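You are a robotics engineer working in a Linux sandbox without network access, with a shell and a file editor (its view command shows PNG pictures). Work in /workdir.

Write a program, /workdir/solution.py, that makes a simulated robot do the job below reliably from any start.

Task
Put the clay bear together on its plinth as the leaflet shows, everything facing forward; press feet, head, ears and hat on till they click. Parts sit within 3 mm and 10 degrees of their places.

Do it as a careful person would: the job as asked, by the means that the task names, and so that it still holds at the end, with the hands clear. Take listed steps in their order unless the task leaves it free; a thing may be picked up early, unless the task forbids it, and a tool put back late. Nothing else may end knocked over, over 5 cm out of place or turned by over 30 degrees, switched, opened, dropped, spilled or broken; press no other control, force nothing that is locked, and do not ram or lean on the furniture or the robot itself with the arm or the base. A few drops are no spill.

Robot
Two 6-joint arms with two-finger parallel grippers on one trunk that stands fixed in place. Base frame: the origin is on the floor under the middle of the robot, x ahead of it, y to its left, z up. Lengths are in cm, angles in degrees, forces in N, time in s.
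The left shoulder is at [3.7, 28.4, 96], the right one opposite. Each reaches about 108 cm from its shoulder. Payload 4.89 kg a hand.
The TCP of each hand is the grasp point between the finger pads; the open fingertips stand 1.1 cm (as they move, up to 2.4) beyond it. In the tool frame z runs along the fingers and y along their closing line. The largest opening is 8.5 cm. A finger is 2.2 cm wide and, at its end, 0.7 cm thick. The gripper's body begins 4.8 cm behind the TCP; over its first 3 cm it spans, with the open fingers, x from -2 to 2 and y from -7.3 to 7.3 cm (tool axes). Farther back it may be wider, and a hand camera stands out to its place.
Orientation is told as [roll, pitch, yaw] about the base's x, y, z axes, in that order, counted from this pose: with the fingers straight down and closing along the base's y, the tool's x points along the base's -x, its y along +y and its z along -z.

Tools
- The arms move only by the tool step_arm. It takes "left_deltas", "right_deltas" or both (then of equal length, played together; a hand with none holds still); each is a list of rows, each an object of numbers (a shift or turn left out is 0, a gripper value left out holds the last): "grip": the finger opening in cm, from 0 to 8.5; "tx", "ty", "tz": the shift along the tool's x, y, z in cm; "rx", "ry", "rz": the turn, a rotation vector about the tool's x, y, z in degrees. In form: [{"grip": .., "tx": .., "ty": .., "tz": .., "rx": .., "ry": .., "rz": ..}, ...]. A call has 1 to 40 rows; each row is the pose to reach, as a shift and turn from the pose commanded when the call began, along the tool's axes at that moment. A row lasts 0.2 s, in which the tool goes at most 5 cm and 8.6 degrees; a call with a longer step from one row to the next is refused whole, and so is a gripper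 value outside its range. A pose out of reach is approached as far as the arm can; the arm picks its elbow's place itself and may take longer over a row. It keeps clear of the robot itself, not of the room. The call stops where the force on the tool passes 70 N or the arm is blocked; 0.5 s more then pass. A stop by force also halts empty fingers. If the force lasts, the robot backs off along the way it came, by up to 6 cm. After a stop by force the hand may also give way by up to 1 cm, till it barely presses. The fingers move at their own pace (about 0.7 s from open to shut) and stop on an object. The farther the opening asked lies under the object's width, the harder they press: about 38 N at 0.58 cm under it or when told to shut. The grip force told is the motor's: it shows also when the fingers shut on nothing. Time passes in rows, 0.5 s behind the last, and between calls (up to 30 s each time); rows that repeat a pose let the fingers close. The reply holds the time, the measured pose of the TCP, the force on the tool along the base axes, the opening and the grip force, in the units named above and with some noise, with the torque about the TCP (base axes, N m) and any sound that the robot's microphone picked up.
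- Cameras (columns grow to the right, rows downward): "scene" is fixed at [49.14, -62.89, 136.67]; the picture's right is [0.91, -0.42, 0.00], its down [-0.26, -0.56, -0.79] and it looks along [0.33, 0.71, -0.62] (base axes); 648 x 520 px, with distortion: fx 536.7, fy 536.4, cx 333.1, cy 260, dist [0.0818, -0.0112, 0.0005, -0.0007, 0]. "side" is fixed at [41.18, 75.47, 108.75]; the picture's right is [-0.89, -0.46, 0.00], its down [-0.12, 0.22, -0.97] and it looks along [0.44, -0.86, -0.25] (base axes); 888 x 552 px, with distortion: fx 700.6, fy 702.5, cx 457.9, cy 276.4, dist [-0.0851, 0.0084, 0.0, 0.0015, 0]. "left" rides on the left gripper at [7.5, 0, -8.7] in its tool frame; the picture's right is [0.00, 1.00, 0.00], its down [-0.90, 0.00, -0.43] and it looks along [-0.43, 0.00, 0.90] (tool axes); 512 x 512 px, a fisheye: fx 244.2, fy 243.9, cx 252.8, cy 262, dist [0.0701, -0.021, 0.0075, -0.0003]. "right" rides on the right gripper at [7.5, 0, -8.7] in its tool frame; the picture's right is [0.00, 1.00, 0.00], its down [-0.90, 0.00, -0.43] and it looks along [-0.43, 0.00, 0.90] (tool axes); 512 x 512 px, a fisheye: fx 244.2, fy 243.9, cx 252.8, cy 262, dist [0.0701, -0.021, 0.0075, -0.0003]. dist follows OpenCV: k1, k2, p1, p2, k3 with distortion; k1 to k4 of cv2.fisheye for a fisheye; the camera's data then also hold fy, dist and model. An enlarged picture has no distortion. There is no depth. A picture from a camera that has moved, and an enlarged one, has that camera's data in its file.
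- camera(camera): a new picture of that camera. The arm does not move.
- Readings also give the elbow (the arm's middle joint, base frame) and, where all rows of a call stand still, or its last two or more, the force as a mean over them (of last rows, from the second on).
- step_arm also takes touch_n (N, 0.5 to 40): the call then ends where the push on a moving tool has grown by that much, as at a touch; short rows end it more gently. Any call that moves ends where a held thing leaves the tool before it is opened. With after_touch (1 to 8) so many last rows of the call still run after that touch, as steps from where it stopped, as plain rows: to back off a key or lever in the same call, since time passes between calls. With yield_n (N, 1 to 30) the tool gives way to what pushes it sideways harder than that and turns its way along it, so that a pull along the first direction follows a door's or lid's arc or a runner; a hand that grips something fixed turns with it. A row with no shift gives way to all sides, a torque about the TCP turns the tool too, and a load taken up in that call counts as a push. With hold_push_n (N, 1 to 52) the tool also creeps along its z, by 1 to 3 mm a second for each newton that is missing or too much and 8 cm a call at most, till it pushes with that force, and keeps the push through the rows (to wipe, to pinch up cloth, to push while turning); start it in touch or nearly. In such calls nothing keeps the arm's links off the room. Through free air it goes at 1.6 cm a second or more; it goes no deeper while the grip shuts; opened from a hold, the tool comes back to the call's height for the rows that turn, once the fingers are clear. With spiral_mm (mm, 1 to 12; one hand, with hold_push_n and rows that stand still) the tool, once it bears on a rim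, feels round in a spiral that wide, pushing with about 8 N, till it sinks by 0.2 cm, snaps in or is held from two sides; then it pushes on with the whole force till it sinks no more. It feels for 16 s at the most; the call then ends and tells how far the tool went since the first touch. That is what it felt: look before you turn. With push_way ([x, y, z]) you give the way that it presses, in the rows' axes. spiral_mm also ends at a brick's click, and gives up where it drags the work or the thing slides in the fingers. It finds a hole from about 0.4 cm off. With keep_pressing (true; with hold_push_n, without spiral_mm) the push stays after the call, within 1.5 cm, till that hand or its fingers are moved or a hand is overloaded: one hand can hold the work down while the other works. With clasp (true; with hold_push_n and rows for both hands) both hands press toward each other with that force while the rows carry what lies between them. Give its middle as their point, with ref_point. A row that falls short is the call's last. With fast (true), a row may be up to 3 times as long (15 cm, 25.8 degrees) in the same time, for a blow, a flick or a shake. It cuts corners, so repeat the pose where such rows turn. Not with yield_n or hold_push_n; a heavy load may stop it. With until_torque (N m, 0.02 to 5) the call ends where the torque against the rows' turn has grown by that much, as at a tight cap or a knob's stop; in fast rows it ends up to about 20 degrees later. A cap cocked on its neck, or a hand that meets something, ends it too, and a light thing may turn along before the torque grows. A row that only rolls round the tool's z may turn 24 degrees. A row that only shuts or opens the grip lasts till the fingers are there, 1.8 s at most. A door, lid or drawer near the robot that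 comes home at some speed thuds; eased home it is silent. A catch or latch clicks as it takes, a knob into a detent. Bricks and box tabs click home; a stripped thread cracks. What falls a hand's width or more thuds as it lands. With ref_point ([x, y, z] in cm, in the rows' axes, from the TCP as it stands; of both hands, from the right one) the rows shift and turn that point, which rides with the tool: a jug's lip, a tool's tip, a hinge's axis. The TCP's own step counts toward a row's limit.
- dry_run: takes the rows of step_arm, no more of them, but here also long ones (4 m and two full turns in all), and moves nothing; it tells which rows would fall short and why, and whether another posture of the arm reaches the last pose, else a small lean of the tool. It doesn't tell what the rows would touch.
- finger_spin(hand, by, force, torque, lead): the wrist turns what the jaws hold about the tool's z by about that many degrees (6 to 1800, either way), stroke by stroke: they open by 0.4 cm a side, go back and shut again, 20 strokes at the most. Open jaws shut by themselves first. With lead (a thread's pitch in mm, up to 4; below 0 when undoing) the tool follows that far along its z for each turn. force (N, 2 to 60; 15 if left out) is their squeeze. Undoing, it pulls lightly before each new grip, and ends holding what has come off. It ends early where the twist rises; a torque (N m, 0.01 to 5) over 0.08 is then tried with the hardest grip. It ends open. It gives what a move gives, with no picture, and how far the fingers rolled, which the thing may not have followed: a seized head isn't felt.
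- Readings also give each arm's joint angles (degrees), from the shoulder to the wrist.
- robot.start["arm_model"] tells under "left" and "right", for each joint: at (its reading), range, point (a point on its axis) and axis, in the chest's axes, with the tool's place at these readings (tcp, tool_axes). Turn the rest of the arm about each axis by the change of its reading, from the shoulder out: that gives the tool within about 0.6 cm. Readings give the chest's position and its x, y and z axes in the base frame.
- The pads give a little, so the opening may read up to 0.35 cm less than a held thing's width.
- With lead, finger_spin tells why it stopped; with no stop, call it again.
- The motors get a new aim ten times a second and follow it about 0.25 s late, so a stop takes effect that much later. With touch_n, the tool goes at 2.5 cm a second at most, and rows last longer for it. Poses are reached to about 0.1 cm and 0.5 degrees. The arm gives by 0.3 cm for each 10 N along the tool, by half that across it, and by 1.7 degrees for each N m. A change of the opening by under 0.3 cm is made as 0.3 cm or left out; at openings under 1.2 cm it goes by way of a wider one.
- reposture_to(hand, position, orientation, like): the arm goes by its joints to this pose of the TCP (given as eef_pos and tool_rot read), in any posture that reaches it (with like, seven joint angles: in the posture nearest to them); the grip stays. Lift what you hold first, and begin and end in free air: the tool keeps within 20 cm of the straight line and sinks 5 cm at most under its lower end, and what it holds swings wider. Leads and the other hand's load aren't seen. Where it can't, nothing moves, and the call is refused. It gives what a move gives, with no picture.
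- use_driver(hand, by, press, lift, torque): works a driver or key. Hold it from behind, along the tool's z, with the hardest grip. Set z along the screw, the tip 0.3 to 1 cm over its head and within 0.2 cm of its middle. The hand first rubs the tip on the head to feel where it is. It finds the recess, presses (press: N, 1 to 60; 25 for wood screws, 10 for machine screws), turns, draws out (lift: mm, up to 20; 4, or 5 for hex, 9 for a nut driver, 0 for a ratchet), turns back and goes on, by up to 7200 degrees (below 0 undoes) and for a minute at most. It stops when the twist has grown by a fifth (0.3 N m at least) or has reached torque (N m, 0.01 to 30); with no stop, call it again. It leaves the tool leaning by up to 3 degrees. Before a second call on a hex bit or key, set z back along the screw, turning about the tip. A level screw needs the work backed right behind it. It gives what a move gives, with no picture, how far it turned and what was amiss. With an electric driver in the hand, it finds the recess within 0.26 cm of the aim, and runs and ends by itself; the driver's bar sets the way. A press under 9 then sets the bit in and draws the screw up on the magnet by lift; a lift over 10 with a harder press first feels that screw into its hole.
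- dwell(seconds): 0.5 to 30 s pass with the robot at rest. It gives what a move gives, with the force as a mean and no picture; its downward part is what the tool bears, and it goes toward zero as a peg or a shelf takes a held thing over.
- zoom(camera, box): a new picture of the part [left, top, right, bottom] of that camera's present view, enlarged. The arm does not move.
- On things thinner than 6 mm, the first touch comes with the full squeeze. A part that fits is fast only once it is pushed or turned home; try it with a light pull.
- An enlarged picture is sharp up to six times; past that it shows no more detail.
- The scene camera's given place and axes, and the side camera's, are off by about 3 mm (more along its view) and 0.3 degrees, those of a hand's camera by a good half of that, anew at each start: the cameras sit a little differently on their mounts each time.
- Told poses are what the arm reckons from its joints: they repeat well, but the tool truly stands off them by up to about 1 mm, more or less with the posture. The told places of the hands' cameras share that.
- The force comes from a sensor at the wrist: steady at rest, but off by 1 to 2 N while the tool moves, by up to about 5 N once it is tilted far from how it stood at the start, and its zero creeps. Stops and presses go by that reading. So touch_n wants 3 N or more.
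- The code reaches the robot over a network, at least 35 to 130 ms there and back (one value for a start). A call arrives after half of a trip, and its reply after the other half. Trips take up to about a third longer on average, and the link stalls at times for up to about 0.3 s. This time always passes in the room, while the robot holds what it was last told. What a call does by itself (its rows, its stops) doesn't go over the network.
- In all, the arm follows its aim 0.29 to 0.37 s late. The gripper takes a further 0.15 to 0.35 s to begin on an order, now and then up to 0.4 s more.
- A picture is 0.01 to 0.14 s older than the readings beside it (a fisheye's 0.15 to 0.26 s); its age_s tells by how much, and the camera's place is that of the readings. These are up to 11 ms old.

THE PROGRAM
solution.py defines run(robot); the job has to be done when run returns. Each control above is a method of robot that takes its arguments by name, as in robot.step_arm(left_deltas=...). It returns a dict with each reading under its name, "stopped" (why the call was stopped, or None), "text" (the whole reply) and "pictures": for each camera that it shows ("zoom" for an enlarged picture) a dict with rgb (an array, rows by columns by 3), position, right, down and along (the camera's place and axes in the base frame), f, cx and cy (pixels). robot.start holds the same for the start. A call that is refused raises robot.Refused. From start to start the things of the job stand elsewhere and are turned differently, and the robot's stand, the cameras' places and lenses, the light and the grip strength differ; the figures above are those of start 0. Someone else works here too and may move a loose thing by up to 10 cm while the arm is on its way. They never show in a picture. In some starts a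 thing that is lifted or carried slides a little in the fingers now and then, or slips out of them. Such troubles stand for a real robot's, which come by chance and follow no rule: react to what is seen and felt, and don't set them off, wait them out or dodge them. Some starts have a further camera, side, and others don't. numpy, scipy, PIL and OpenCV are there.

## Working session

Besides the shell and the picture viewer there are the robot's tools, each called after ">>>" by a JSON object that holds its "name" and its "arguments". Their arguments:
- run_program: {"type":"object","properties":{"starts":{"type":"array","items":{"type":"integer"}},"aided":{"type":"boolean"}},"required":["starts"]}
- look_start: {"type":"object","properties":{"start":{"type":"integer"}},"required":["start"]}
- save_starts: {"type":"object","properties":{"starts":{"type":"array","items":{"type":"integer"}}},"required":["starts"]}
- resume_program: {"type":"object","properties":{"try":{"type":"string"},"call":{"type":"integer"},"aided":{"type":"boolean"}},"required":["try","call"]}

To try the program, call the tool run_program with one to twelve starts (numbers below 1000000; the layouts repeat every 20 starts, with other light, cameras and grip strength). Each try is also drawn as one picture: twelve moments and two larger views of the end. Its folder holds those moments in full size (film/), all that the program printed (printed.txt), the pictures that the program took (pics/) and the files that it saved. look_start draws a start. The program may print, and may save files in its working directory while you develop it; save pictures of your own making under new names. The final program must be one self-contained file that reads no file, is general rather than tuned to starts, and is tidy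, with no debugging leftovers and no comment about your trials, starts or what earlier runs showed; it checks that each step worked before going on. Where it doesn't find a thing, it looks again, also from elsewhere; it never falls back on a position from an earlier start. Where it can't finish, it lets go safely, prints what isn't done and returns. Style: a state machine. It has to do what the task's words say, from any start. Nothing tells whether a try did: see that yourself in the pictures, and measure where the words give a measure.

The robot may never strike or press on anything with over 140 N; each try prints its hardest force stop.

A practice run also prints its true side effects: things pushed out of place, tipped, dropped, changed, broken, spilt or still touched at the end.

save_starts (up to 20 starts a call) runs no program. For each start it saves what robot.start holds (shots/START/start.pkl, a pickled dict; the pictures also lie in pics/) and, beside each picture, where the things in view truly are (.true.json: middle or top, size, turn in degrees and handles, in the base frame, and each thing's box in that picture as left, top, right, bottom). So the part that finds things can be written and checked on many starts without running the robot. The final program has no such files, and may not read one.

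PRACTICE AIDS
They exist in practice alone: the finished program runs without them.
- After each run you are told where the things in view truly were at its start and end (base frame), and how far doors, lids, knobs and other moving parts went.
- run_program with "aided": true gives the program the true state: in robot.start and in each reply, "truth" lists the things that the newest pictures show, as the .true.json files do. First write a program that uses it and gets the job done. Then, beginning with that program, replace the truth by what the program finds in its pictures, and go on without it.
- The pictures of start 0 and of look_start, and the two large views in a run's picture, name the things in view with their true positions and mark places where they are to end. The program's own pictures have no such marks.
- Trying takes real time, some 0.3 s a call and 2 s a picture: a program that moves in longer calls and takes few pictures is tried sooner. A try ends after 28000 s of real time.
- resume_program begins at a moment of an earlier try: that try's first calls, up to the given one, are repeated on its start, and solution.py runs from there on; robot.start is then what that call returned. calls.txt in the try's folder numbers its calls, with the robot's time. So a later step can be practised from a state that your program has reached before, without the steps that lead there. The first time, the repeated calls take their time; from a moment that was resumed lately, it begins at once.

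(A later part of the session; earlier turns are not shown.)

>>> {"name": "run_program", "arguments": {"starts": [20,21,22,23,24,25,26,27,28,29], "aided": true}}

```text
start 20: the program ran to its end; ended at 562 s after 278 calls; force stops 0; side effects: none; picture: runs/012_start20/film.png
truly, at the start (base frame, cm): bear body middle [80.3, 14.4, 76.3], turned -111.0 degrees; bear arm middle [72.7, 25.0, 75.5], turned -171.0 degrees; bear arm middle [91.6, 31.2, 75.5], turned 45.0 degrees; bow collar middle [88.0, -15.6, 74.0], turned 78.0 degrees; bear foot middle [87.6, 9.9, 74.5], turned 87.0 degrees; bear foot middle [93.4, 12.0, 74.5], turned -166.0 degrees; bear head middle [75.5, -20.0, 76.1], turned -110.0 degrees; bear ear middle [70.9, -3.7, 74.2], turned 140.0 degrees; bear ear middle [66.5, -28.4, 74.2], turned 178.0 degrees; party hat middle [82.7, -25.0, 74.2], turned -67.0 degrees; round plinth middle [81.8, -4.0, 78.7], turned -90.0 degrees; heart blank middle [69.7, -47.0, 73.9], turned -90.0 degrees
truly, at the end (base frame, cm): bear body middle [82.2, -4.1, 78.1], turned -90.0 degrees; bear arm middle [82.2, -0.6, 78.5], turned -90.0 degrees; bear arm middle [82.2, -7.6, 78.5], turned -91.0 degrees; bow collar middle [81.8, -4.1, 81.3], turned -90.0 degrees; bear foot middle [77.9, -6.3, 76.3], turned -91.0 degrees; bear foot middle [77.9, -1.9, 76.3], turned -90.0 degrees; bear head middle [82.2, -4.1, 84.4], turned -91.0 degrees; bear ear middle [82.2, -2.0, 87.4], turned -90.0 degrees; bear ear middle [82.2, -6.2, 87.4], turned -90.0 degrees; party hat middle [82.2, -4.0, 88.2], turned -65.0 degrees; heart blank middle [69.7, -47.0, 73.9], turned -90.0 degrees; bear blank middle [69.9, -55.0, 73.9], turned -90.0 degrees
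The bear is put together.
END troubles 0 mounted 10 real 723

start 21: the program ran to its end; ended at 730 s after 349 calls; force stops 0; side effects: none; picture: runs/012_start21/film.png
truly, at the start (base frame, cm): bear body middle [57.1, 15.8, 76.3], turned -59.0 degrees; bear arm middle [66.5, 25.9, 75.5], turned -74.0 degrees; bear arm middle [79.3, 4.1, 75.5], turned -55.0 degrees; bow collar middle [49.2, -1.3, 74.0], turned 64.0 degrees; bear foot middle [53.0, -18.7, 74.5], turned -121.0 degrees; bear foot middle [47.0, 7.3, 74.5], turned -110.0 degrees; bear head middle [73.8, -29.0, 76.1], turned -147.0 degrees; bear ear middle [67.8, 7.2, 74.2], turned -69.0 degrees; bear ear middle [65.1, -20.1, 74.2], turned 52.0 degrees; party hat middle [51.4, -9.3, 74.2], turned 150.0 degrees; round plinth middle [66.8, -4.0, 78.7], turned -90.0 degrees; heart blank middle [54.7, -47.0, 73.9], turned -90.0 degrees; anvil pad middle [66.3, -51.0, 74.1], turned -90.0 degrees; bear blank middle [54.9, -55.0, 73.9], turned -90.0 degrees; star blank middle [55.0, -63.0, 73.9], turned -90.0 degrees; leaflet middle [95.9, 5.9, 86.8], turned -87.0 degrees
truly, at the end (base frame, cm): bear body middle [67.3, -3.9, 78.1], turned -91.0 degrees; bear arm middle [67.2, -7.4, 78.5], turned -91.0 degrees; bear arm middle [67.3, -0.4, 78.5], turned 88.0 degrees; bow collar middle [66.8, -3.9, 81.3], turned -91.0 degrees; bear foot middle [62.9, -6.1, 76.3], turned -91.0 degrees; bear foot middle [63.0, -1.7, 76.3], turned -91.0 degrees; bear head middle [67.3, -3.9, 84.4], turned -91.0 degrees; bear ear middle [67.3, -1.8, 87.4], turned -89.0 degrees; bear ear middle [67.2, -6.0, 87.4], turned -92.0 degrees; party hat middle [67.3, -3.9, 88.2], turned -107.0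 degrees; heart blank middle [54.7, -47.0, 73.9], turned -90.0 degrees; bear blank middle [54.9, -55.0, 73.9], turned -90.0 degrees; star blank middle [55.0, -63.0, 73.9], turned -90.0 degrees; anvil pad middle [66.3, -51.0, 74.1], turned -90.0 degrees
choose: no hat in sight
choose: no hat in sight
The bear is put together.
END troubles 2 mounted 10 real 955

start 22: the program ran to its end; ended at 585 s after 275 calls; force stops 0; side effects: none; picture: runs/012_start22/film.png
truly, at the start (base frame, cm): bear body middle [72.1, 15.3, 76.3], turned 160.0 degrees; bear arm middle [65.9, -2.0, 75.5], turned -17.0 degrees; bear arm middle [90.5, 18.8, 75.5], turned 141.0 degrees; bow collar middle [77.5, -17.8, 74.0], turned 143.0 degrees; bear foot middle [74.0, 22.9, 74.5], turned 163.0 degrees; bear foot middle [92.7, 23.7, 74.5], turned 76.0 degrees; bear head middle [66.6, -29.3, 76.1], turned -101.0 degrees; bear ear middle [70.1, -21.2, 74.2], turned -176.0 degrees; bear ear middle [63.8, 11.1, 74.2], turned -102.0 degrees; party hat middle [71.3, -9.1, 74.2], turned 12.0 degrees; heart blank middle [69.7, -42.0, 73.9], turned -90.0 degrees; round plinth middle [81.8, 1.0, 78.7], turned -90.0 degrees
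truly, at the end (base frame, cm): bear body middle [82.3, 1.0, 78.1], turned -90.0 degrees; bear arm middle [82.3, 4.4, 78.5], turned -90.0 degrees; bear arm middle [82.3, -2.5, 78.5], turned 90.0 degrees; bow collar middle [81.9, 1.0, 81.3], turned -90.0 degrees; bear foot middle [78.1, 3.2, 76.3], turned -90.0 degrees; bear foot middle [78.0, -1.2, 76.3], turned -91.0 degrees; bear head middle [82.3, 1.0, 84.4], turned -90.0 degrees; bear ear middle [82.3, -1.1, 87.4], turned -91.0 degrees; bear ear middle [82.3, 3.1, 87.4], turned -88.0 degrees; party hat middle [82.3, 1.0, 88.2], turned -104.0 degrees; heart blank middle [69.7, -42.0, 73.9], turned -90.0 degrees; bear blank middle [69.9, -50.0, 73.9], turned -90.0 degrees
The bear is put together.
END troubles 0 mounted 10 real 726

start 23: the program ran to its end; ended at 627 s after 308 calls; force stops 0; side effects: none; picture: runs/012_start23/film.png
truly, at the start (base frame, cm): bear body middle [70.1, 16.6, 76.3], turned 144.0 degrees; bear arm middle [59.4, -9.4, 75.5], turned -162.0 degrees; bear arm middle [55.0, 28.4, 75.5], turned 172.0 degrees; bow collar middle [54.6, -26.3, 74.0], turned 36.0 degrees; bear foot middle [72.4, 35.6, 74.5], turned -178.0 degrees; bear foot middle [55.7, 18.8, 74.5], turned -174.0 degrees; bear head middle [75.2, -19.9, 76.1], turned -96.0 degrees; bear ear middle [67.9, -10.6, 74.2], turned -107.0 degrees; bear ear middle [75.9, -12.2, 74.2], turned -66.0 degrees; party hat middle [62.4, -29.8, 74.2], turned 10.0 degrees; heart blank middle [59.7, -42.0, 73.9], turned -90.0 degrees; round plinth middle [71.8, 1.0, 78.7], turned -90.0 degrees; anvil pad middle [71.3, -46.0, 74.1], turned -90.0 degrees; bear blank middle [59.9, -50.0, 73.9], turned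 -90.0 degrees
truly, at the end (base frame, cm): bear body middle [72.3, 1.0, 78.1], turned -90.0 degrees; bear arm middle [72.3, -2.5, 78.5], turned -90.0 degrees; bear arm middle [72.3, 4.5, 78.5], turned 89.0 degrees; bow collar middle [71.9, 1.0, 81.3], turned -91.0 degrees; bear foot middle [68.0, 3.2, 76.3], turned -91.0 degrees; bear foot middle [68.0, -1.2, 76.3], turned -90.0 degrees; bear head middle [72.3, 1.0, 84.4], turned -92.0 degrees; bear ear middle [72.4, 3.1, 87.4], turned -89.0 degrees; bear ear middle [72.3, -1.1, 87.4], turned -92.0 degrees; party hat middle [72.3, 1.0, 88.2], turned -108.0 degrees; heart blank middle [59.7, -42.0, 73.9], turned -90.0 degrees; bear blank middle [59.9, -50.0, 73.9], turned -90.0 degrees; star blank middle [60.0, -58.0, 73.9], turned -90.0 degrees; anvil pad middle [71.3, -46.0, 74.1], turned -90.0 degrees
approach: the head is no longer as it lay
The bear is put together.
END troubles 1 mounted 10 real 834

start 24: the program ran to its end; ended at 549 s after 269 calls; force stops 0; side effects: none; picture: runs/012_start24/film.png
truly, at the start (base frame, cm): bear body middle [78.7, 18.5, 76.3], turned -30.0 degrees; bear arm middle [59.1, 10.7, 75.5], turned 45.0 degrees; bear arm middle [54.3, 0.2, 75.5], turned -158.0 degrees; bow collar middle [68.9, -38.3, 74.0], turned 36.0 degrees; bear foot middle [65.4, 30.5, 74.5], turned 178.0 degrees; bear foot middle [69.0, 16.4, 74.5], turned -128.0 degrees; bear head middle [84.4, -0.6, 76.1], turned -79.0 degrees; bear ear middle [55.0, -22.3, 74.2], turned -169.0 degrees; bear ear middle [82.6, -17.5, 74.2], turned 62.0 degrees; party hat middle [60.8, -29.8, 74.2], turned 167.0 degrees; round plinth middle [71.8, -4.0, 78.7], turned -90.0 degrees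; heart blank middle [59.7, -47.0, 73.9], turned -90.0 degrees
truly, at the end (base frame, cm): bear body middle [72.2, -3.9, 78.1], turned -90.0 degrees; bear arm middle [72.2, -0.4, 78.5], turned 90.0 degrees; bear arm middle [72.2, -7.4, 78.5], turned -90.0 degrees; bow collar middle [71.8, -3.9, 81.3], turned -90.0 degrees; bear foot middle [67.9, -6.2, 76.3], turned -91.0 degrees; bear foot middle [67.9, -1.8, 76.3], turned -90.0 degrees; bear head middle [72.2, -4.0, 84.4], turned -91.0 degrees; bear ear middle [72.2, -6.0, 87.4], turned -90.0 degrees; bear ear middle [72.3, -1.8, 87.4], turned -89.0 degrees; party hat middle [72.2, -3.9, 88.2], turned -109.0 degrees; heart blank middle [59.7, -47.0, 73.9], turned -90.0 degrees; bear blank middle [59.9, -55.0, 73.9], turned -90.0 degrees; star blank middle [60.0, -63.0, 73.9], turned -90.0 degrees; anvil pad middle [71.3, -51.0, 74.1], turned -90.0 degrees
The bear is put together.
END troubles 0 mounted 10 real 729

start 25: the program ran to its end; ended at 405 s after 270 calls; force stops 0; side effects: none; picture: runs/012_start25/film.png
truly, at the start (base frame, cm): bear body middle [66.6, -1.9, 76.3], turned 119.0 degrees; bear arm middle [82.6, 32.0, 75.5], turned 74.0 degrees; bear arm middle [71.4, 14.5, 75.5], turned 28.0 degrees; bow collar middle [93.5, 15.8, 74.0], turned 8.0 degrees; bear foot middle [66.2, 27.2, 74.5], turned 11.0 degrees; bear foot middle [77.8, 20.3, 74.5], turned 31.0 degrees; bear head middle [82.3, -15.9, 76.1], turned 169.0 degrees; bear ear middle [93.2, -1.9, 74.2], turned -78.0 degrees; bear ear middle [68.0, -17.1, 74.2], turned 69.0 degrees; party hat middle [83.8, -6.1, 74.2], turned -94.0 degrees; heart blank middle [69.7, -37.0, 73.9], turned -90.0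 degrees; bear blank middle [69.9, -45.0, 73.9], turned -90.0 degrees; anvil pad middle [81.3, -41.0, 74.1], turned -90.0 degrees; star blank middle [70.0, -53.0, 73.9], turned -90.0 degrees; round plinth middle [81.8, 6.0, 78.7], turned -90.0 degrees; die plate middle [92.8, -52.5, 74.2], turned -90.0 degrees
truly, at the end (base frame, cm): bear body middle [82.3, 5.9, 78.1], turned -90.0 degrees; bear arm middle [82.3, 9.4, 78.5], turned -90.0 degrees; bear arm middle [82.2, 2.5, 78.5], turned 90.0 degrees; bow collar middle [93.5, 15.8, 74.0], turned 8.0 degrees; bear foot middle [77.9, 3.8, 76.3], turned -90.0 degrees; bear foot middle [77.9, 8.2, 76.3], turned -90.0 degrees; bear head middle [82.3, -15.9, 76.1], turned 169.0 degrees; bear ear middle [93.2, -1.9, 74.2], turned -78.0 degrees; bear ear middle [68.0, -17.1, 74.2], turned 69.0 degrees; party hat middle [83.8, -6.1, 74.2], turned -94.0 degrees; bear blank middle [69.9, -45.0, 73.9], turned -90.0 degrees; heart blank middle [69.7, -37.0, 73.9], turned -90.0 degrees; star blank middle [70.0, -53.0, 73.9], turned -90.0 degrees
grasp: the fingers did not shut on the foot
choose: no way to take the collar
choose: no way to take the collar
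choose: no way to take the collar
choose: no way to take the collar
choose: no way to take the collar
choose: no way to take the collar
choose: no way to take the collar
choose: no way to take the collar
choose: no way to take the collar
choose: no way to take the collar
choose: no way to take the collar
choose: no way to take the collar
choose: no way to take the collar
choose: no way to take the collar
choose: no way to take the collar
choose: no way to take the collar
Not done: the collar is not on; the head is not on; the left ear is not on; the right ear is not on; the hat is not on
END troubles 17 mounted 5 real 535

start 26: the program ran to its end; ended at 611 s after 277 calls; force stops 0; side effects: none; picture: runs/012_start26/film.png
truly, at the start (base frame, cm): bear body middle [72.5, 13.9, 76.3], turned 12.0 degrees; bear arm middle [63.3, 13.6, 75.5], turned -169.0 degrees; bear arm middle [83.9, 22.3, 75.5], turned 1.0 degrees; bow collar middle [77.7, -17.0, 74.0], turned -20.0 degrees; bear foot middle [67.7, 23.7, 74.5], turned -150.0 degrees; bear foot middle [59.2, -2.6, 74.5], turned -44.0 degrees; bear head middle [82.7, 9.8, 76.1], turned 72.0 degrees; bear ear middle [58.7, -7.7, 74.2], turned 93.0 degrees; bear ear middle [68.8, -22.0, 74.2], turned -61.0 degrees; party hat middle [80.1, -33.9, 74.2], turned 101.0 degrees; heart blank middle [64.7, -47.0, 73.9], turned -90.0 degrees; round plinth middle [76.8, -4.0, 78.7], turned -90.0 degrees; anvil pad middle [76.3, -51.0, 74.1], turned -90.0 degrees; bear blank middle [64.9, -55.0, 73.9], turned -90.0 degrees
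truly, at the end (base frame, cm): bear body middle [77.3, -4.0, 78.1], turned -90.0 degrees; bear arm middle [77.3, -7.5, 78.5], turned 90.0 degrees; bear arm middle [77.3, -0.5, 78.5], turned -90.0 degrees; bow collar middle [76.9, -3.9, 81.3], turned -89.0 degrees; bear foot middle [73.0, -1.8, 76.3], turned -89.0 degrees; bear foot middle [73.0, -6.2, 76.3], turned -90.0 degrees; bear head middle [77.3, -3.9, 84.4], turned -89.0 degrees; bear ear middle [77.3, -1.8, 87.4], turned -87.0 degrees; bear ear middle [77.4, -6.0, 87.4], turned -91.0 degrees; party hat middle [77.3, -3.9, 88.2], turned -74.0 degrees; heart blank middle [64.7, -47.0, 73.9], turned -90.0 degrees; bear blank middle [64.9, -55.0, 73.9], turned -90.0 degrees
The bear is put together.
END troubles 0 mounted 10 real 743

start 27: the program ran to its end; ended at 581 s after 274 calls; force stops 0; side effects: none; picture: runs/012_start27/film.png
truly, at the start (base frame, cm): bear body middle [69.1, 0.5, 76.3], turned 81.0 degrees; bear arm middle [93.5, 6.6, 75.5], turned 179.0 degrees; bear arm middle [74.4, 16.8, 75.5], turned 161.0 degrees; bow collar middle [74.3, 29.7, 74.0], turned -100.0 degrees; bear foot middle [85.5, 18.8, 74.5], turned 117.0 degrees; bear foot middle [84.6, 32.9, 74.5], turned 70.0 degrees; bear head middle [70.2, -10.2, 76.1], turned 138.0 degrees; bear ear middle [72.8, -27.3, 74.2], turned -81.0 degrees; bear ear middle [85.4, -3.6, 74.2], turned -22.0 degrees; party hat middle [91.7, -8.3, 74.2], turned -136.0 degrees; round plinth middle [81.8, 6.0, 78.7], turned -90.0 degrees; heart blank middle [69.7, -37.0, 73.9], turned -90.0 degrees; bear blank middle [69.9, -45.0, 73.9], turned -90.0 degrees; anvil pad middle [81.3, -41.0, 74.1], turned -90.0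 degrees; leaflet middle [109.0, 14.1, 86.8], turned -95.0 degrees
truly, at the end (base frame, cm): bear body middle [82.3, 5.9, 78.1], turned -90.0 degrees; bear arm middle [82.3, 9.4, 78.5], turned -91.0 degrees; bear arm middle [82.3, 2.5, 78.5], turned -90.0 degrees; bow collar middle [81.8, 5.9, 81.3], turned -90.0 degrees; bear foot middle [78.0, 3.8, 76.3], turned -90.0 degrees; bear foot middle [78.0, 8.2, 76.3], turned -90.0 degrees; bear head middle [82.3, 6.0, 84.4], turned -91.0 degrees; bear ear middle [82.2, 3.9, 87.4], turned -91.0 degrees; bear ear middle [82.4, 8.1, 87.4], turned -89.0 degrees; party hat middle [82.3, 6.0, 88.2], turned -73.0 degrees; bear blank middle [69.9, -45.0, 73.9], turned -90.0 degrees; heart blank middle [69.7, -37.0, 73.9], turned -90.0 degrees; star blank middle [70.0, -53.0, 73.9], turned -90.0 degrees
The bear is put together.
END troubles 0 mounted 10 real 740

start 28: the program ran to its end; ended at 674 s after 313 calls; force stops 0; side effects: none; picture: runs/012_start28/film.png
truly, at the start (base frame, cm): bear body middle [60.5, 6.9, 76.3], turned -96.0 degrees; bear arm middle [90.1, -0.1, 75.5], turned -69.0 degrees; bear arm middle [75.1, 6.5, 75.5], turned -14.0 degrees; bow collar middle [71.6, -42.8, 74.0], turned 18.0 degrees; bear foot middle [99.4, 15.0, 74.5], turned 159.0 degrees; bear foot middle [82.2, 9.2, 74.5], turned 11.0 degrees; bear head middle [79.5, -29.0, 76.1], turned 124.0 degrees; bear ear middle [84.0, -43.7, 74.2], turned 84.0 degrees; bear ear middle [60.5, -13.2, 74.2], turned -115.0 degrees; party hat middle [89.1, -7.3, 74.2], turned -13.0 degrees; round plinth middle [76.8, -9.0, 78.7], turned -90.0 degrees; heart blank middle [64.7, -52.0, 73.9], turned -90.0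 degrees
truly, at the end (base frame, cm): bear body middle [77.3, -9.1, 78.1], turned -90.0 degrees; bear arm middle [77.4, -5.6, 78.5], turned -91.0 degrees; bear arm middle [77.3, -12.6, 78.5], turned -90.0 degrees; bow collar middle [76.9, -9.1, 81.3], turned -90.0 degrees; bear foot middle [73.0, -11.3, 76.3], turned -90.0 degrees; bear foot middle [73.0, -6.9, 76.3], turned -91.0 degrees; bear head middle [77.3, -9.1, 84.4], turned -90.0 degrees; bear ear middle [77.3, -6.9, 87.4], turned -89.0 degrees; bear ear middle [77.3, -11.1, 87.4], turned -90.0 degrees; party hat middle [77.3, -9.0, 88.2], turned -72.0 degrees; heart blank middle [64.7, -52.0, 73.9], turned -90.0 degrees; bear blank middle [64.9, -60.0, 73.9], turned -90.0 degrees
approach: the foot is no longer as it lay
The bear is put together.
END troubles 1 mounted 10 real 875

start 29: the program ran to its end; ended at 665 s after 289 calls; force stops 0; side effects: none; picture: runs/012_start29/film.png
truly, at the start (base frame, cm): bear body middle [55.1, 21.4, 76.3], turned -153.0 degrees; bear arm middle [59.8, 33.0, 75.5], turned -49.0 degrees; bear arm middle [69.9, 23.1, 75.5], turned 143.0 degrees; bow collar middle [50.4, -20.1, 74.0], turned 131.0 degrees; bear foot middle [79.4, 17.8, 74.5], turned 75.0 degrees; bear foot middle [55.8, 5.9, 74.5], turned 24.0 degrees; bear head middle [61.5, -14.7, 76.1], turned 103.0 degrees; bear ear middle [55.1, -3.3, 74.2], turned -36.0 degrees; bear ear middle [54.1, -28.1, 74.2], turned 3.0 degrees; party hat middle [63.5, -28.6, 74.2], turned 180.0 degrees; leaflet middle [86.9, -7.8, 86.8], turned -87.0 degrees; heart blank middle [54.7, -42.0, 73.9], turned -90.0 degrees; anvil pad middle [66.3, -46.0, 74.1], turned -90.0 degrees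; round plinth middle [66.8, 1.0, 78.7], turned -90.0 degrees; bear blank middle [54.9, -50.0, 73.9], turned -90.0 degrees; die plate middle [77.8, -57.5, 74.2], turned -90.0 degrees
truly, at the end (base frame, cm): bear body middle [67.1, 1.1, 78.1], turned -90.0 degrees; bear arm middle [67.1, -2.4, 78.5], turned 90.0 degrees; bear arm middle [67.1, 4.5, 78.5], turned -90.0 degrees; bow collar middle [66.7, 1.0, 81.3], turned -90.0 degrees; bear foot middle [62.8, -1.2, 76.3], turned -89.0 degrees; bear foot middle [62.8, 3.2, 76.3], turned -90.0 degrees; bear head middle [67.1, 1.0, 84.4], turned -89.0 degrees; bear ear middle [67.1, 3.2, 87.4], turned -89.0 degrees; bear ear middle [67.1, -1.0, 87.4], turned -90.0 degrees; party hat middle [67.1, 1.1, 88.2], turned -101.0 degrees; heart blank middle [54.7, -42.0, 73.9], turned -90.0 degrees; bear blank middle [54.9, -50.0, 73.9], turned -90.0 degrees; star blank middle [55.0, -58.0, 73.9], turned -90.0 degrees; anvil pad middle [66.3, -46.0, 74.1], turned -90.0 degrees
The bear is put together.
END troubles 0 mounted 10 real 824
```

```bash
cd /workdir; ls; wc -l src/*.py; cat dev/build.sh; ls runs
```

```text
dev
pics
runs
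shots
solution.py
src
start0
view
   114 src/a_geometry.py
   307 src/b_shapes.py
    99 src/c_robot_model.py
   294 src/d_vision.py
   225 src/e_finding.py
   113 src/f_hand.py
    96 src/g_room.py
   378 src/h_planner.py
   529 src/i_job.py
  2155 total
#!/bin/bash
# build.sh [final]
cd /workdir
cat src/[a-z]_*.py > solution.py
[ "$1" = final ] || cat dev/log.py >> solution.py
[ -n "$1" ] && [ "$1" != final ] && cat "$1" >> solution.py
python3 -c "import ast;ast.parse(open('solution.py').read())" && wc -l solution.py
002_start0
003_start0
004_start0
005_start0
006_start0
007_start0
007_start1
007_start2
007_start3
007_start4
007_start5
007_start6
007_start7
007_start8
007_start9
008_start1
009_start1
010_start1
010_start2
010_start3
011_start10
011_start11
011_start12
011_start13
011_start14
011_start15
011_start16
011_start17
011_start18
011_start19
012_start20
012_start21
012_start22
012_start23
012_start24
012_start25
012_start26
012_start27
012_start28
012_start29
```

```bash
cd /workdir; cat src/h_planner.py
```

```text
# ------------------------------------------------------------------- planning

STANDOFF, LIFT, HOVER, TABLE_MARGIN = 6.0, 3.0, 1.6, 0.15
SLACK_ON_TABLE, SLACK_ON_FIGURE = 1.0, 0.5
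ASIDES = np.arange(-0.9, 0.91, 0.1)


def outfit(width, held=None):
    """The hand's boxes, grown the more the farther they are from the fingertips, and one for the held part."""
    low, high = hand_boxes(width)
    grow = 0.05 * np.maximum(0, fingertip(width) - high[:, 2:] - 1)
    low, high = low - grow, high + grow
    if held:
        low, high = np.vstack([low, held.corners.min(0)]), np.vstack([high, held.corners.max(0)])
    return low, high


def lowest(T, boxes):
    """The height of the lowest corner of the boxes."""
    return T[2, 3] + np.minimum(boxes[0] * T[2, :3], boxes[1] * T[2, :3]).sum(1).min()


@dataclass
class Space:
    """The table's level, and balls that stand for the things on it."""
    level: float
    points: np.ndarray
    radii: np.ndarray

    def around(self, point, reach):
        near = np.linalg.norm(self.points - point, axis=1) - self.radii < reach
        return Space(self.level, self.points[near], self.radii[near])

    def gap(self, arm, q, boxes, most=4.0):
        """The least room between the arm in this posture and anything else."""
        T, (centres, radii) = arm.forward(q), arm.bones(q)
        low, high = boxes
        local = (self.points - T[:3, 3]) @ T[:3, :3]
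        near = np.maximum(low.min(0) - local, local - high.max(0)).max(1) < most + self.radii
        outside = np.maximum(low - local[near, None], local[near, None] - high).clip(0)
        tall = self.points[:, 2] + self.radii + most > (centres[:, 2] - radii).min()
        return min(lowest(T, boxes) - self.level, (centres[:, 2] - radii).min() - self.level - 1,
                   (np.linalg.norm(outside, axis=2) - self.radii[near, None]).min(initial=most),
                   (cdist(self.points[tall], centres) - self.radii[tall, None] - radii - 1).min(initial=most))

    def headway(self, T, boxes, most=3.0):
        """How far the hand, coming along its fingers, may go past this pose, for each of the shifts aside."""
        low, high = boxes
        local, radii = (self.points - T[:3, 3]) @ T[:3, :3], self.radii[:, None]
        across = np.maximum(low[:, 1] - local[:, 1:2], local[:, 1:2] - high[:, 1]).clip(0)
        i, k = np.nonzero((across < radii) & (local[:, 2:] - radii < high[:, 2] + most)
                          & (local[:, 2:] + radii > low[:, 2] - STANDOFF)
                          & (local[:, :1] + radii > low[:, 0] - 1) & (local[:, :1] - radii < high[:, 0] + 1))
        x = local[i, :1] - ASIDES
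        inside = radii[i] ** 2 - across[i, k, None] ** 2 - np.maximum(low[k, :1] - x, x - high[k, :1]).clip(0) ** 2
        room = np.where(inside > 0, local[i, 2:] - high[k, 2:] - np.sqrt(inside.clip(0)), most).min(0, initial=most)
        above = lowest(T, boxes) + ASIDES * T[2, 0] - self.level - TABLE_MARGIN
        return np.minimum(room, above / max(-T[2, 2], 1e-3))


class Grip:
    """One way of turning the hand to a part, with the fingertips level with the middle of what they should cover."""

    def __init__(self, kind, rank, closing, width, heights, swing):
        along = turn(closing, swing) @ -Z
        contacts = np.outer(heights, Z)
        self.kind, self.rank, self.width = kind, rank, width
        self.pose = pose(np.array([np.cross(closing, along), closing, along]).T,
                         contacts.mean(0) - fingertip(width) * along)
        self.contacts = (contacts - contacts.mean(0)) @ self.pose[:3, :3]

    def deepest(self):
        """How far the fingertips should go past that middle at most, for each of the shifts aside."""
        skin = SHAPES[self.kind].skin
        own = Space(-1e3, skin, np.full(len(skin), 0.1)).headway(self.pose, outfit(self.width + 0.35))
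        return np.minimum(own, self.contacts[:, 2].max() + 0.8)

    def cover(self, depths):
        """How well the pads lie on the part, from 0 to 1, for each of the shifts aside."""
        inside = np.minimum(PAD_HALF - abs(self.contacts[:, :1] - ASIDES), depths - self.contacts[:, 2:])
        return np.clip(inside / 0.5, 0, 1).mean(0)


GRIP_CHOICES = {kind: [Grip(kind, rank, sign * axis, width, heights, swing)
                       for rank, (axis, width, heights) in enumerate(ways)
                       for sign in (1, -1) for swing in np.arange(0, 360, 7.5)]
                for kind, ways in GRIPS.items()}


def strain(arm, T):
    """How awkward a pose is for an arm: stretched, near the wrist's dead point, or near the end of its roll."""
    q = arm.solve(T)
    if q is None:
        return np.inf
    return max(0, 45 - q[2]) / 30 + max(0, abs(q[4] - 90) - 45) / 20 + max(0, abs(q[5]) - 155) / 20


class Station:
    """A pose at which a part is taken or left, and the way along which it comes to rest there."""

    def __init__(self, at, space, way=-Z, travel=LIFT, on_figure=False):
        self.at, self.way, self.travel, self.on_figure = at, way, travel, on_figure
        self.space, self.close = space, space.around(at[:3, 3], 26)
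        self.slack = SLACK_ON_FIGURE if on_figure else SLACK_ON_TABLE
        self.depths = {}

    def lean(self, grip):
        return angle(self.at[:3, :3] @ grip.pose[:3, 2], -Z)

    def faces(self, grip):
        level = abs(self.at[2, :3] @ grip.pose[:3, 1]) < 0.3
        return level and self.lean(grip) < (100 if self.on_figure else 64)

    def cost(self, hand, grip):
        lean = self.lean(grip) / (110 if self.on_figure else 45)
        return lean ** 2 + strain(hand.arm, self.at @ grip.pose)

    def headway(self, grip):
        if grip not in self.depths:
            boxes = np.concatenate([outfit(grip.width), outfit(grip.width + self.slack)], 1)
            self.depths[grip] = self.close.headway(self.at @ grip.pose, boxes)
        return self.depths[grip]

    def allows(self, hand, grasp, width, give=0.03):
        """Whether the arm gets there with the part, and away again without it."""
        T = self.at @ grasp
        moves = [(shifted(T, -share * self.travel * self.way), width) for share in (0, 0.25, 0.5, 1)]
        moves += [(T, width + self.slack), (backed(T, STANDOFF), width + self.slack)]
        postures = [(hand.arm.solve(tool), opening) for tool, opening in moves]
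        return all(q is not None for q, _ in postures) and \
            all(self.space.gap(hand.arm, q, outfit(opening), 1) > -give for q, opening in postures)


@dataclass
class Plan:
    """Which hand takes which part, how, and where to: onto a slot, or else to another place on the table."""
    cost: float
    hand: Hand
    grasp: np.ndarray  # the pose of the tool in the part's frame
    width: float
    goal: np.ndarray  # the pose of the part when it is let go
    part: Thing = None
    slot: Slot = None
    symmetry: np.ndarray = field(default_factory=pose)


def cheapest(plans):
    return min(filter(None, plans), key=lambda plan: plan.cost, default=None)


class Planner:
    """Finds grips, viewpoints and free ways."""

    def __init__(self, room, hands):
        self.room, self.hands = room, hands
        self.random = np.random.default_rng(0)
        self.caprice = 0.0  # noise on the costs, so that a grip that keeps failing is not chosen for ever
        self.own_depths = {}

    def other(self, hand):
        return without(self.hands, hand)[0]

    # Grips

    def slot_station(self, slot, space, symmetry=np.eye(4)):
        return Station(self.room.seat(slot) @ symmetry, space, self.room.way(slot), slot.travel + HOVER, True)

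    def transfer(self, kind, source, target, bound=np.inf):
        """The best plan to take a part from one station to another."""
        options = []
        for grip in GRIP_CHOICES[kind]:
            if not (source.faces(grip) and target.faces(grip)):
                continue
            costs = [0.4 * grip.rank + source.cost(hand, grip) + target.cost(hand, grip)
                     + self.caprice * self.random.random() for hand in self.hands]
            if min(costs) >= bound:
                continue
            if grip not in self.own_depths:
                self.own_depths[grip] = grip.deepest()
            depths = np.min([self.own_depths[grip], source.headway(grip), target.headway(grip)], 0)
            covers = grip.cover(depths)
            flaws = 3 * (1 - covers) + 0.3 * abs(ASIDES)
            best = flaws.argmin()
            if covers[best] > 0.25:
                grasp = grip.pose @ pose(None, (ASIDES[best], 0, depths[best]))
                options += [Plan(cost + flaws[best] + self.crossing(hand, source, target), hand, grasp, grip.width,
                                 target.at) for hand, cost in zip(self.hands, costs)]
        for plan in sorted(options, key=lambda plan: plan.cost):
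            if plan.cost < bound and all(station.allows(plan.hand, plan.grasp, plan.width)
                                         and self.spares_other(plan.hand, station.at @ plan.grasp)
                                         for station in (source, target)):
                return plan
        return None

    def crossing(self, hand, *stations):
        """The cost of reaching across to the other arm's side, and of changing arms."""
        across = sum(max(0, -hand.outward * station.at[1, 3]) for station in stations)
        return across / 60 + 0.1 * (distance(hand.pose, hand.rest) < 2)

    def spares_other(self, hand, T):
        parked = Space(0, *self.other(hand).balls(self.other(hand).rest))
        return parked.gap(hand.arm, hand.arm.solve(T), outfit(WIDEST)) > 1

    def mounting(self, part, targets, space, bound=np.inf):
        """The best plan to put a part straight onto one of the targets, or home if it is on its peg already."""
        best, lying = None, Station(part.pose, space)
        for slot, symmetry, target in targets:
            engaged = self.room.on_peg(slot, part)
            if engaged and twist(part.pose, target.at) > 50:
                continue
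            source = Station(part.pose, space, travel=0, on_figure=True) if engaged else lying
            plan = self.transfer(part.kind, source, target, bound + 10 * engaged)
            if plan:
                plan.part, plan.slot, plan.symmetry, plan.cost = part, slot, symmetry, plan.cost - 10 * engaged
                best, bound = plan, plan.cost
        return best

    def rest_poses(self, part, spot):
        """The steady poses of a part on a spot, each with the pose to let it go in: a small one rights itself."""
        for down, yaw in itertools.product(STEADY[part.kind], range(0, 360, 30)):
            lying = resting(part.kind, down, yaw, *spot, self.room.level)
            yield lying, lying.pose
            for tilt in (-24, 24) if part.kind in ("hat", "ear") and down @ Z < -0.99 else ():
                tilted = lying.at(lying.pose @ pose(turn(X, tilt)))
                yield lying, shifted(tilted.pose, (self.room.level - tilted.corners[:, 2].min()) * Z)

    def restaging(self, part, targets, space):
        """The best plan to lay a part down so that it can be mounted from there, or at least lies handier."""
        best, source = None, Station(part.pose, space)
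        for spot in self.room.free_spots(part):
            for lying, release in self.rest_poses(part, spot):
                move = self.transfer(part.kind, source, Station(release, space), best.cost if best else np.inf)
                if move:
                    onward = self.mounting(lying, targets, space, best.cost - move.cost if best else np.inf)
                    move.part = part
                    move.cost += onward.cost if onward else 20 + angle(lying.pose[:3, 2], Z) / 15 + self.random.random()
                    best = cheapest([best, move])
            if best and (best.cost < 7 or not targets):
                break
        return best

    def next_move(self):
        """Mount a part that is due; else lay it down better; else take a neighbour out of its way."""
        room, slots = self.room, self.room.due()
        parts = [part for part in room.loose if part.kind == slots[0].kind]
        spaces = {part: room.space(but=part, fine=True) for part in room.loose}
        targets = {part: [(slot, S, self.slot_station(slot, spaces[part], S))
                          for slot in slots for S in SYMMETRIES[part.kind]] for part in parts}
        plan = cheapest(self.mounting(part, targets[part], spaces[part]) for part in parts)
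        if not plan or plan.cost > 4.5:
            plan = cheapest([plan] + [self.restaging(part, targets[part], spaces[part]) for part in parts])
        neighbours = sorted(((length(other.centre - part.centre), other) for part in parts
                             for other in without(room.loose, part)), key=lambda pair: pair[0])
        for apart, other in neighbours:
            if not plan and apart < 14:
                plan = self.restaging(other, [], spaces[other])
        return plan

    def can_mount(self, hand, slot):
        """Whether the part can be mounted the way it is held now."""
        station = self.slot_station(slot, self.room.space(fine=True))
        return station.allows(hand, inverse(hand.held.pose), hand.width, give=0.079)

    def setting_down(self, hand, wish=None):
        """A pose on the table for the held part: the one wished for, or the nearest that the hand can give it."""
        load, space = hand.load(), self.room.space(fine=True)
        poses = [release for spot in self.room.free_spots(load) for _, release in self.rest_poses(load, spot)]
        poses.sort(key=lambda T: twist(T, load.pose) + distance(T, load.pose) + angle(T[:3, 2], Z))
        for height, T in itertools.product((0.4, 2), ([] if wish is None else [wish]) + poses):
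            if hand.placing(T)[2, 2] < -0.35 and \
                    Station(shifted(T, height * Z), space).allows(hand, inverse(hand.held.pose), hand.width):
                return T
        return None

    def pressing(self, part, space):
        """A hand and a pose in which its shut fingertips lie on the top of a part."""
        top = apply(part.pose, part.shape.points[:, 2].max() * Z)
        options = []
        for hand, lean, yaw in itertools.product(self.hands, (0, 10, 20), range(-150, 151, 30)):
            R = turn(Z, yaw) @ turn(Y, -lean) @ FINGERS_DOWN
            T = pose(R, top - fingertip(0) * R[:, 2])
            options.append((strain(hand.arm, shifted(T, LIFT * Z)) + lean / 10 + abs(yaw) / 200, hand, T))
        for cost, hand, T in sorted(options, key=lambda option: option[0]):
            if cost < np.inf and Station(shifted(T, -0.15 * Z), space, on_figure=True).allows(hand, np.eye(4), 0):
                return hand, T
        return None, None

    # Viewpoints

    def is_free(self, hand, T, space, width, room=0.6):
        q = hand.arm.solve(T)
        return q is not None and space.gap(hand.arm, q, outfit(width, hand.held)) > room and self.spares_other(hand, T)

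    def viewpoints(self, hands, point, bearings, lean, reach, but=()):
        """Hands and poses from which a point is in free view, looking along these bearings."""
        space = self.room.space()
        others = [thing for thing in self.room.things() if length(thing.centre - point) > 1 and thing.kind not in but]
        for yaw, farther, hand in itertools.product(bearings, (0, 5, 10), hands):
            R = turn(Z, yaw) @ turn(Y, -lean) @ FINGERS_DOWN
            T = pose(R, point - (reach + farther) * R @ turn(Y, -15) @ Z - R @ LENS[:3, 3])
            if self.is_free(hand, T, space, WIDEST, 1.5) and hand.aimed(T).sees(point[None], others)[0]:
                yield hand, T

    def sighting(self, hand, slot):
        """A pose near the slot from which the camera sees the peg and its parent past the held part."""
        parent, way, space = self.room.part(slot.parent), self.room.way(slot), self.room.space()
        entry = shifted(hand.placing(self.room.seat(slot)), -slot.travel * way)
        points, tip = apply(parent.pose, parent.shape.sparse), apply(parent.pose, slot.tip)
        halo, figure, options = tip + 0.7 * np.vstack([np.eye(3), -np.eye(3)]), self.room.figure(), []
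        for up, back, aside, inward in itertools.product((2, 4), (0, 3, 6), (0, 3, 6), (0, 4)):
            T = shifted(backed(entry, back), -up * way - aside * entry[:3, 0] - inward * X)
            if self.is_free(hand, T, space, hand.width, 0.8):
                view = hand.aimed(T)
                in_view = view.sees((tip - 0.1 * way)[None], figure)[0] + view.sees(halo).mean() + view.sees(points).mean()
                inks = outline(view, view.held.pop(), figure)[2]
                stands_out = np.sum(inks != "any") / (len(inks) + 1)
                options.append((in_view + 0.5 * stands_out - 0.04 * distance(T, entry), T))
        return max(options, key=lambda option: option[0], default=(0, None))[1]

    # Ways

    def passable(self, hand, corners, space, boxes):
        """Whether the arm keeps clear on its way through these postures.  It may be tight at the two ends."""
        arm = hand.arm
        counts = [int(sum(sweep(arm, a, b) * (1, 0.3)) / 0.7) + 1 for a, b in zip(corners, corners[1:])]
        path = np.vstack([np.linspace(a, b, n, endpoint=False) for a, b, n in zip(corners, corners[1:], counts)])
        first, last, i = space.gap(arm, corners[0], boxes), space.gap(arm, corners[-1], boxes), 1
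        while i < len(path):
            need = min(1.0, first - 0.15 + 0.15 * max(0, i - 5), last - 0.15 + 0.15 * max(0, len(path) - i - 5))
            gap = space.gap(arm, path[i], boxes)
            if gap < need:
                return False
            i += max(1, int((gap - 1) / 0.7))
        return True

    def route(self, hand, goal, width):
        """The poses, one a row, of a free way to the goal that keeps low but above any loose part."""
        arm, here, other = hand.arm, hand.pose, self.other(hand)
        space = self.room.space(arms=[other.balls(other.pose)])
        boxes = np.concatenate([outfit(hand.width, hand.held), outfit(width)], 1)
        if arm.solve(goal) is None:
            return None

        def raised(T, height):
            return shifted(T, max(0, space.level + height - lowest(T, boxes)) * Z)

        def detours():
            if distance(here, goal) < 14:
                yield []
            for height in (7, 10, 13, 16, 20, 26):
                yield [raised(here, height), raised(goal, height)]
                yield [raised(backed(here, 4), height), raised(backed(goal, 4), height)]
            for spread in np.linspace(3, 16, 150):
                ends = [raised(backed(T, self.random.uniform(0, 6)), self.random.uniform(5, 20)) for T in (here, goal)]
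                yield [shifted(T, spread * self.random.normal((-0.5, 0, 0.3), (0.6, 0.8, 0.4))) for T in ends]

        for vias in detours():
            corners = [arm.solve(T, strict=False) for T in (here, *vias, goal)]
            if any(q is None for q in corners):
                continue
            corners[1:-1] = [np.clip(q, *arm.limits.T) for q in corners[1:-1]]
            if self.passable(hand, corners, space, boxes):
                return [T for a, b in zip(corners, corners[1:]) for T in rows_between(arm, a, b)]
        return None


def sweep(arm, a, b):
    """A bound on how far the tool goes (cm) and turns (degrees) between two postures."""
    poses = [arm.forward(q) for q in np.linspace(a, b, 7)]
    return 6 * np.max([(distance(A, B), twist(A, B)) for A, B in zip(poses, poses[1:])], 0)


def rows_between(arm, a, b):
    """The poses from one posture to another, slowing down into the last."""
    n = int(max(*sweep(arm, a, b) / (3.0, 6.5), abs(a - b).max() / 7) + 0.98)
    return [arm.forward(a + (b - a) * share) for share in np.r_[np.arange(1, n) / n, 1 - 0.3 / n, 1, 1]] if n else []
```

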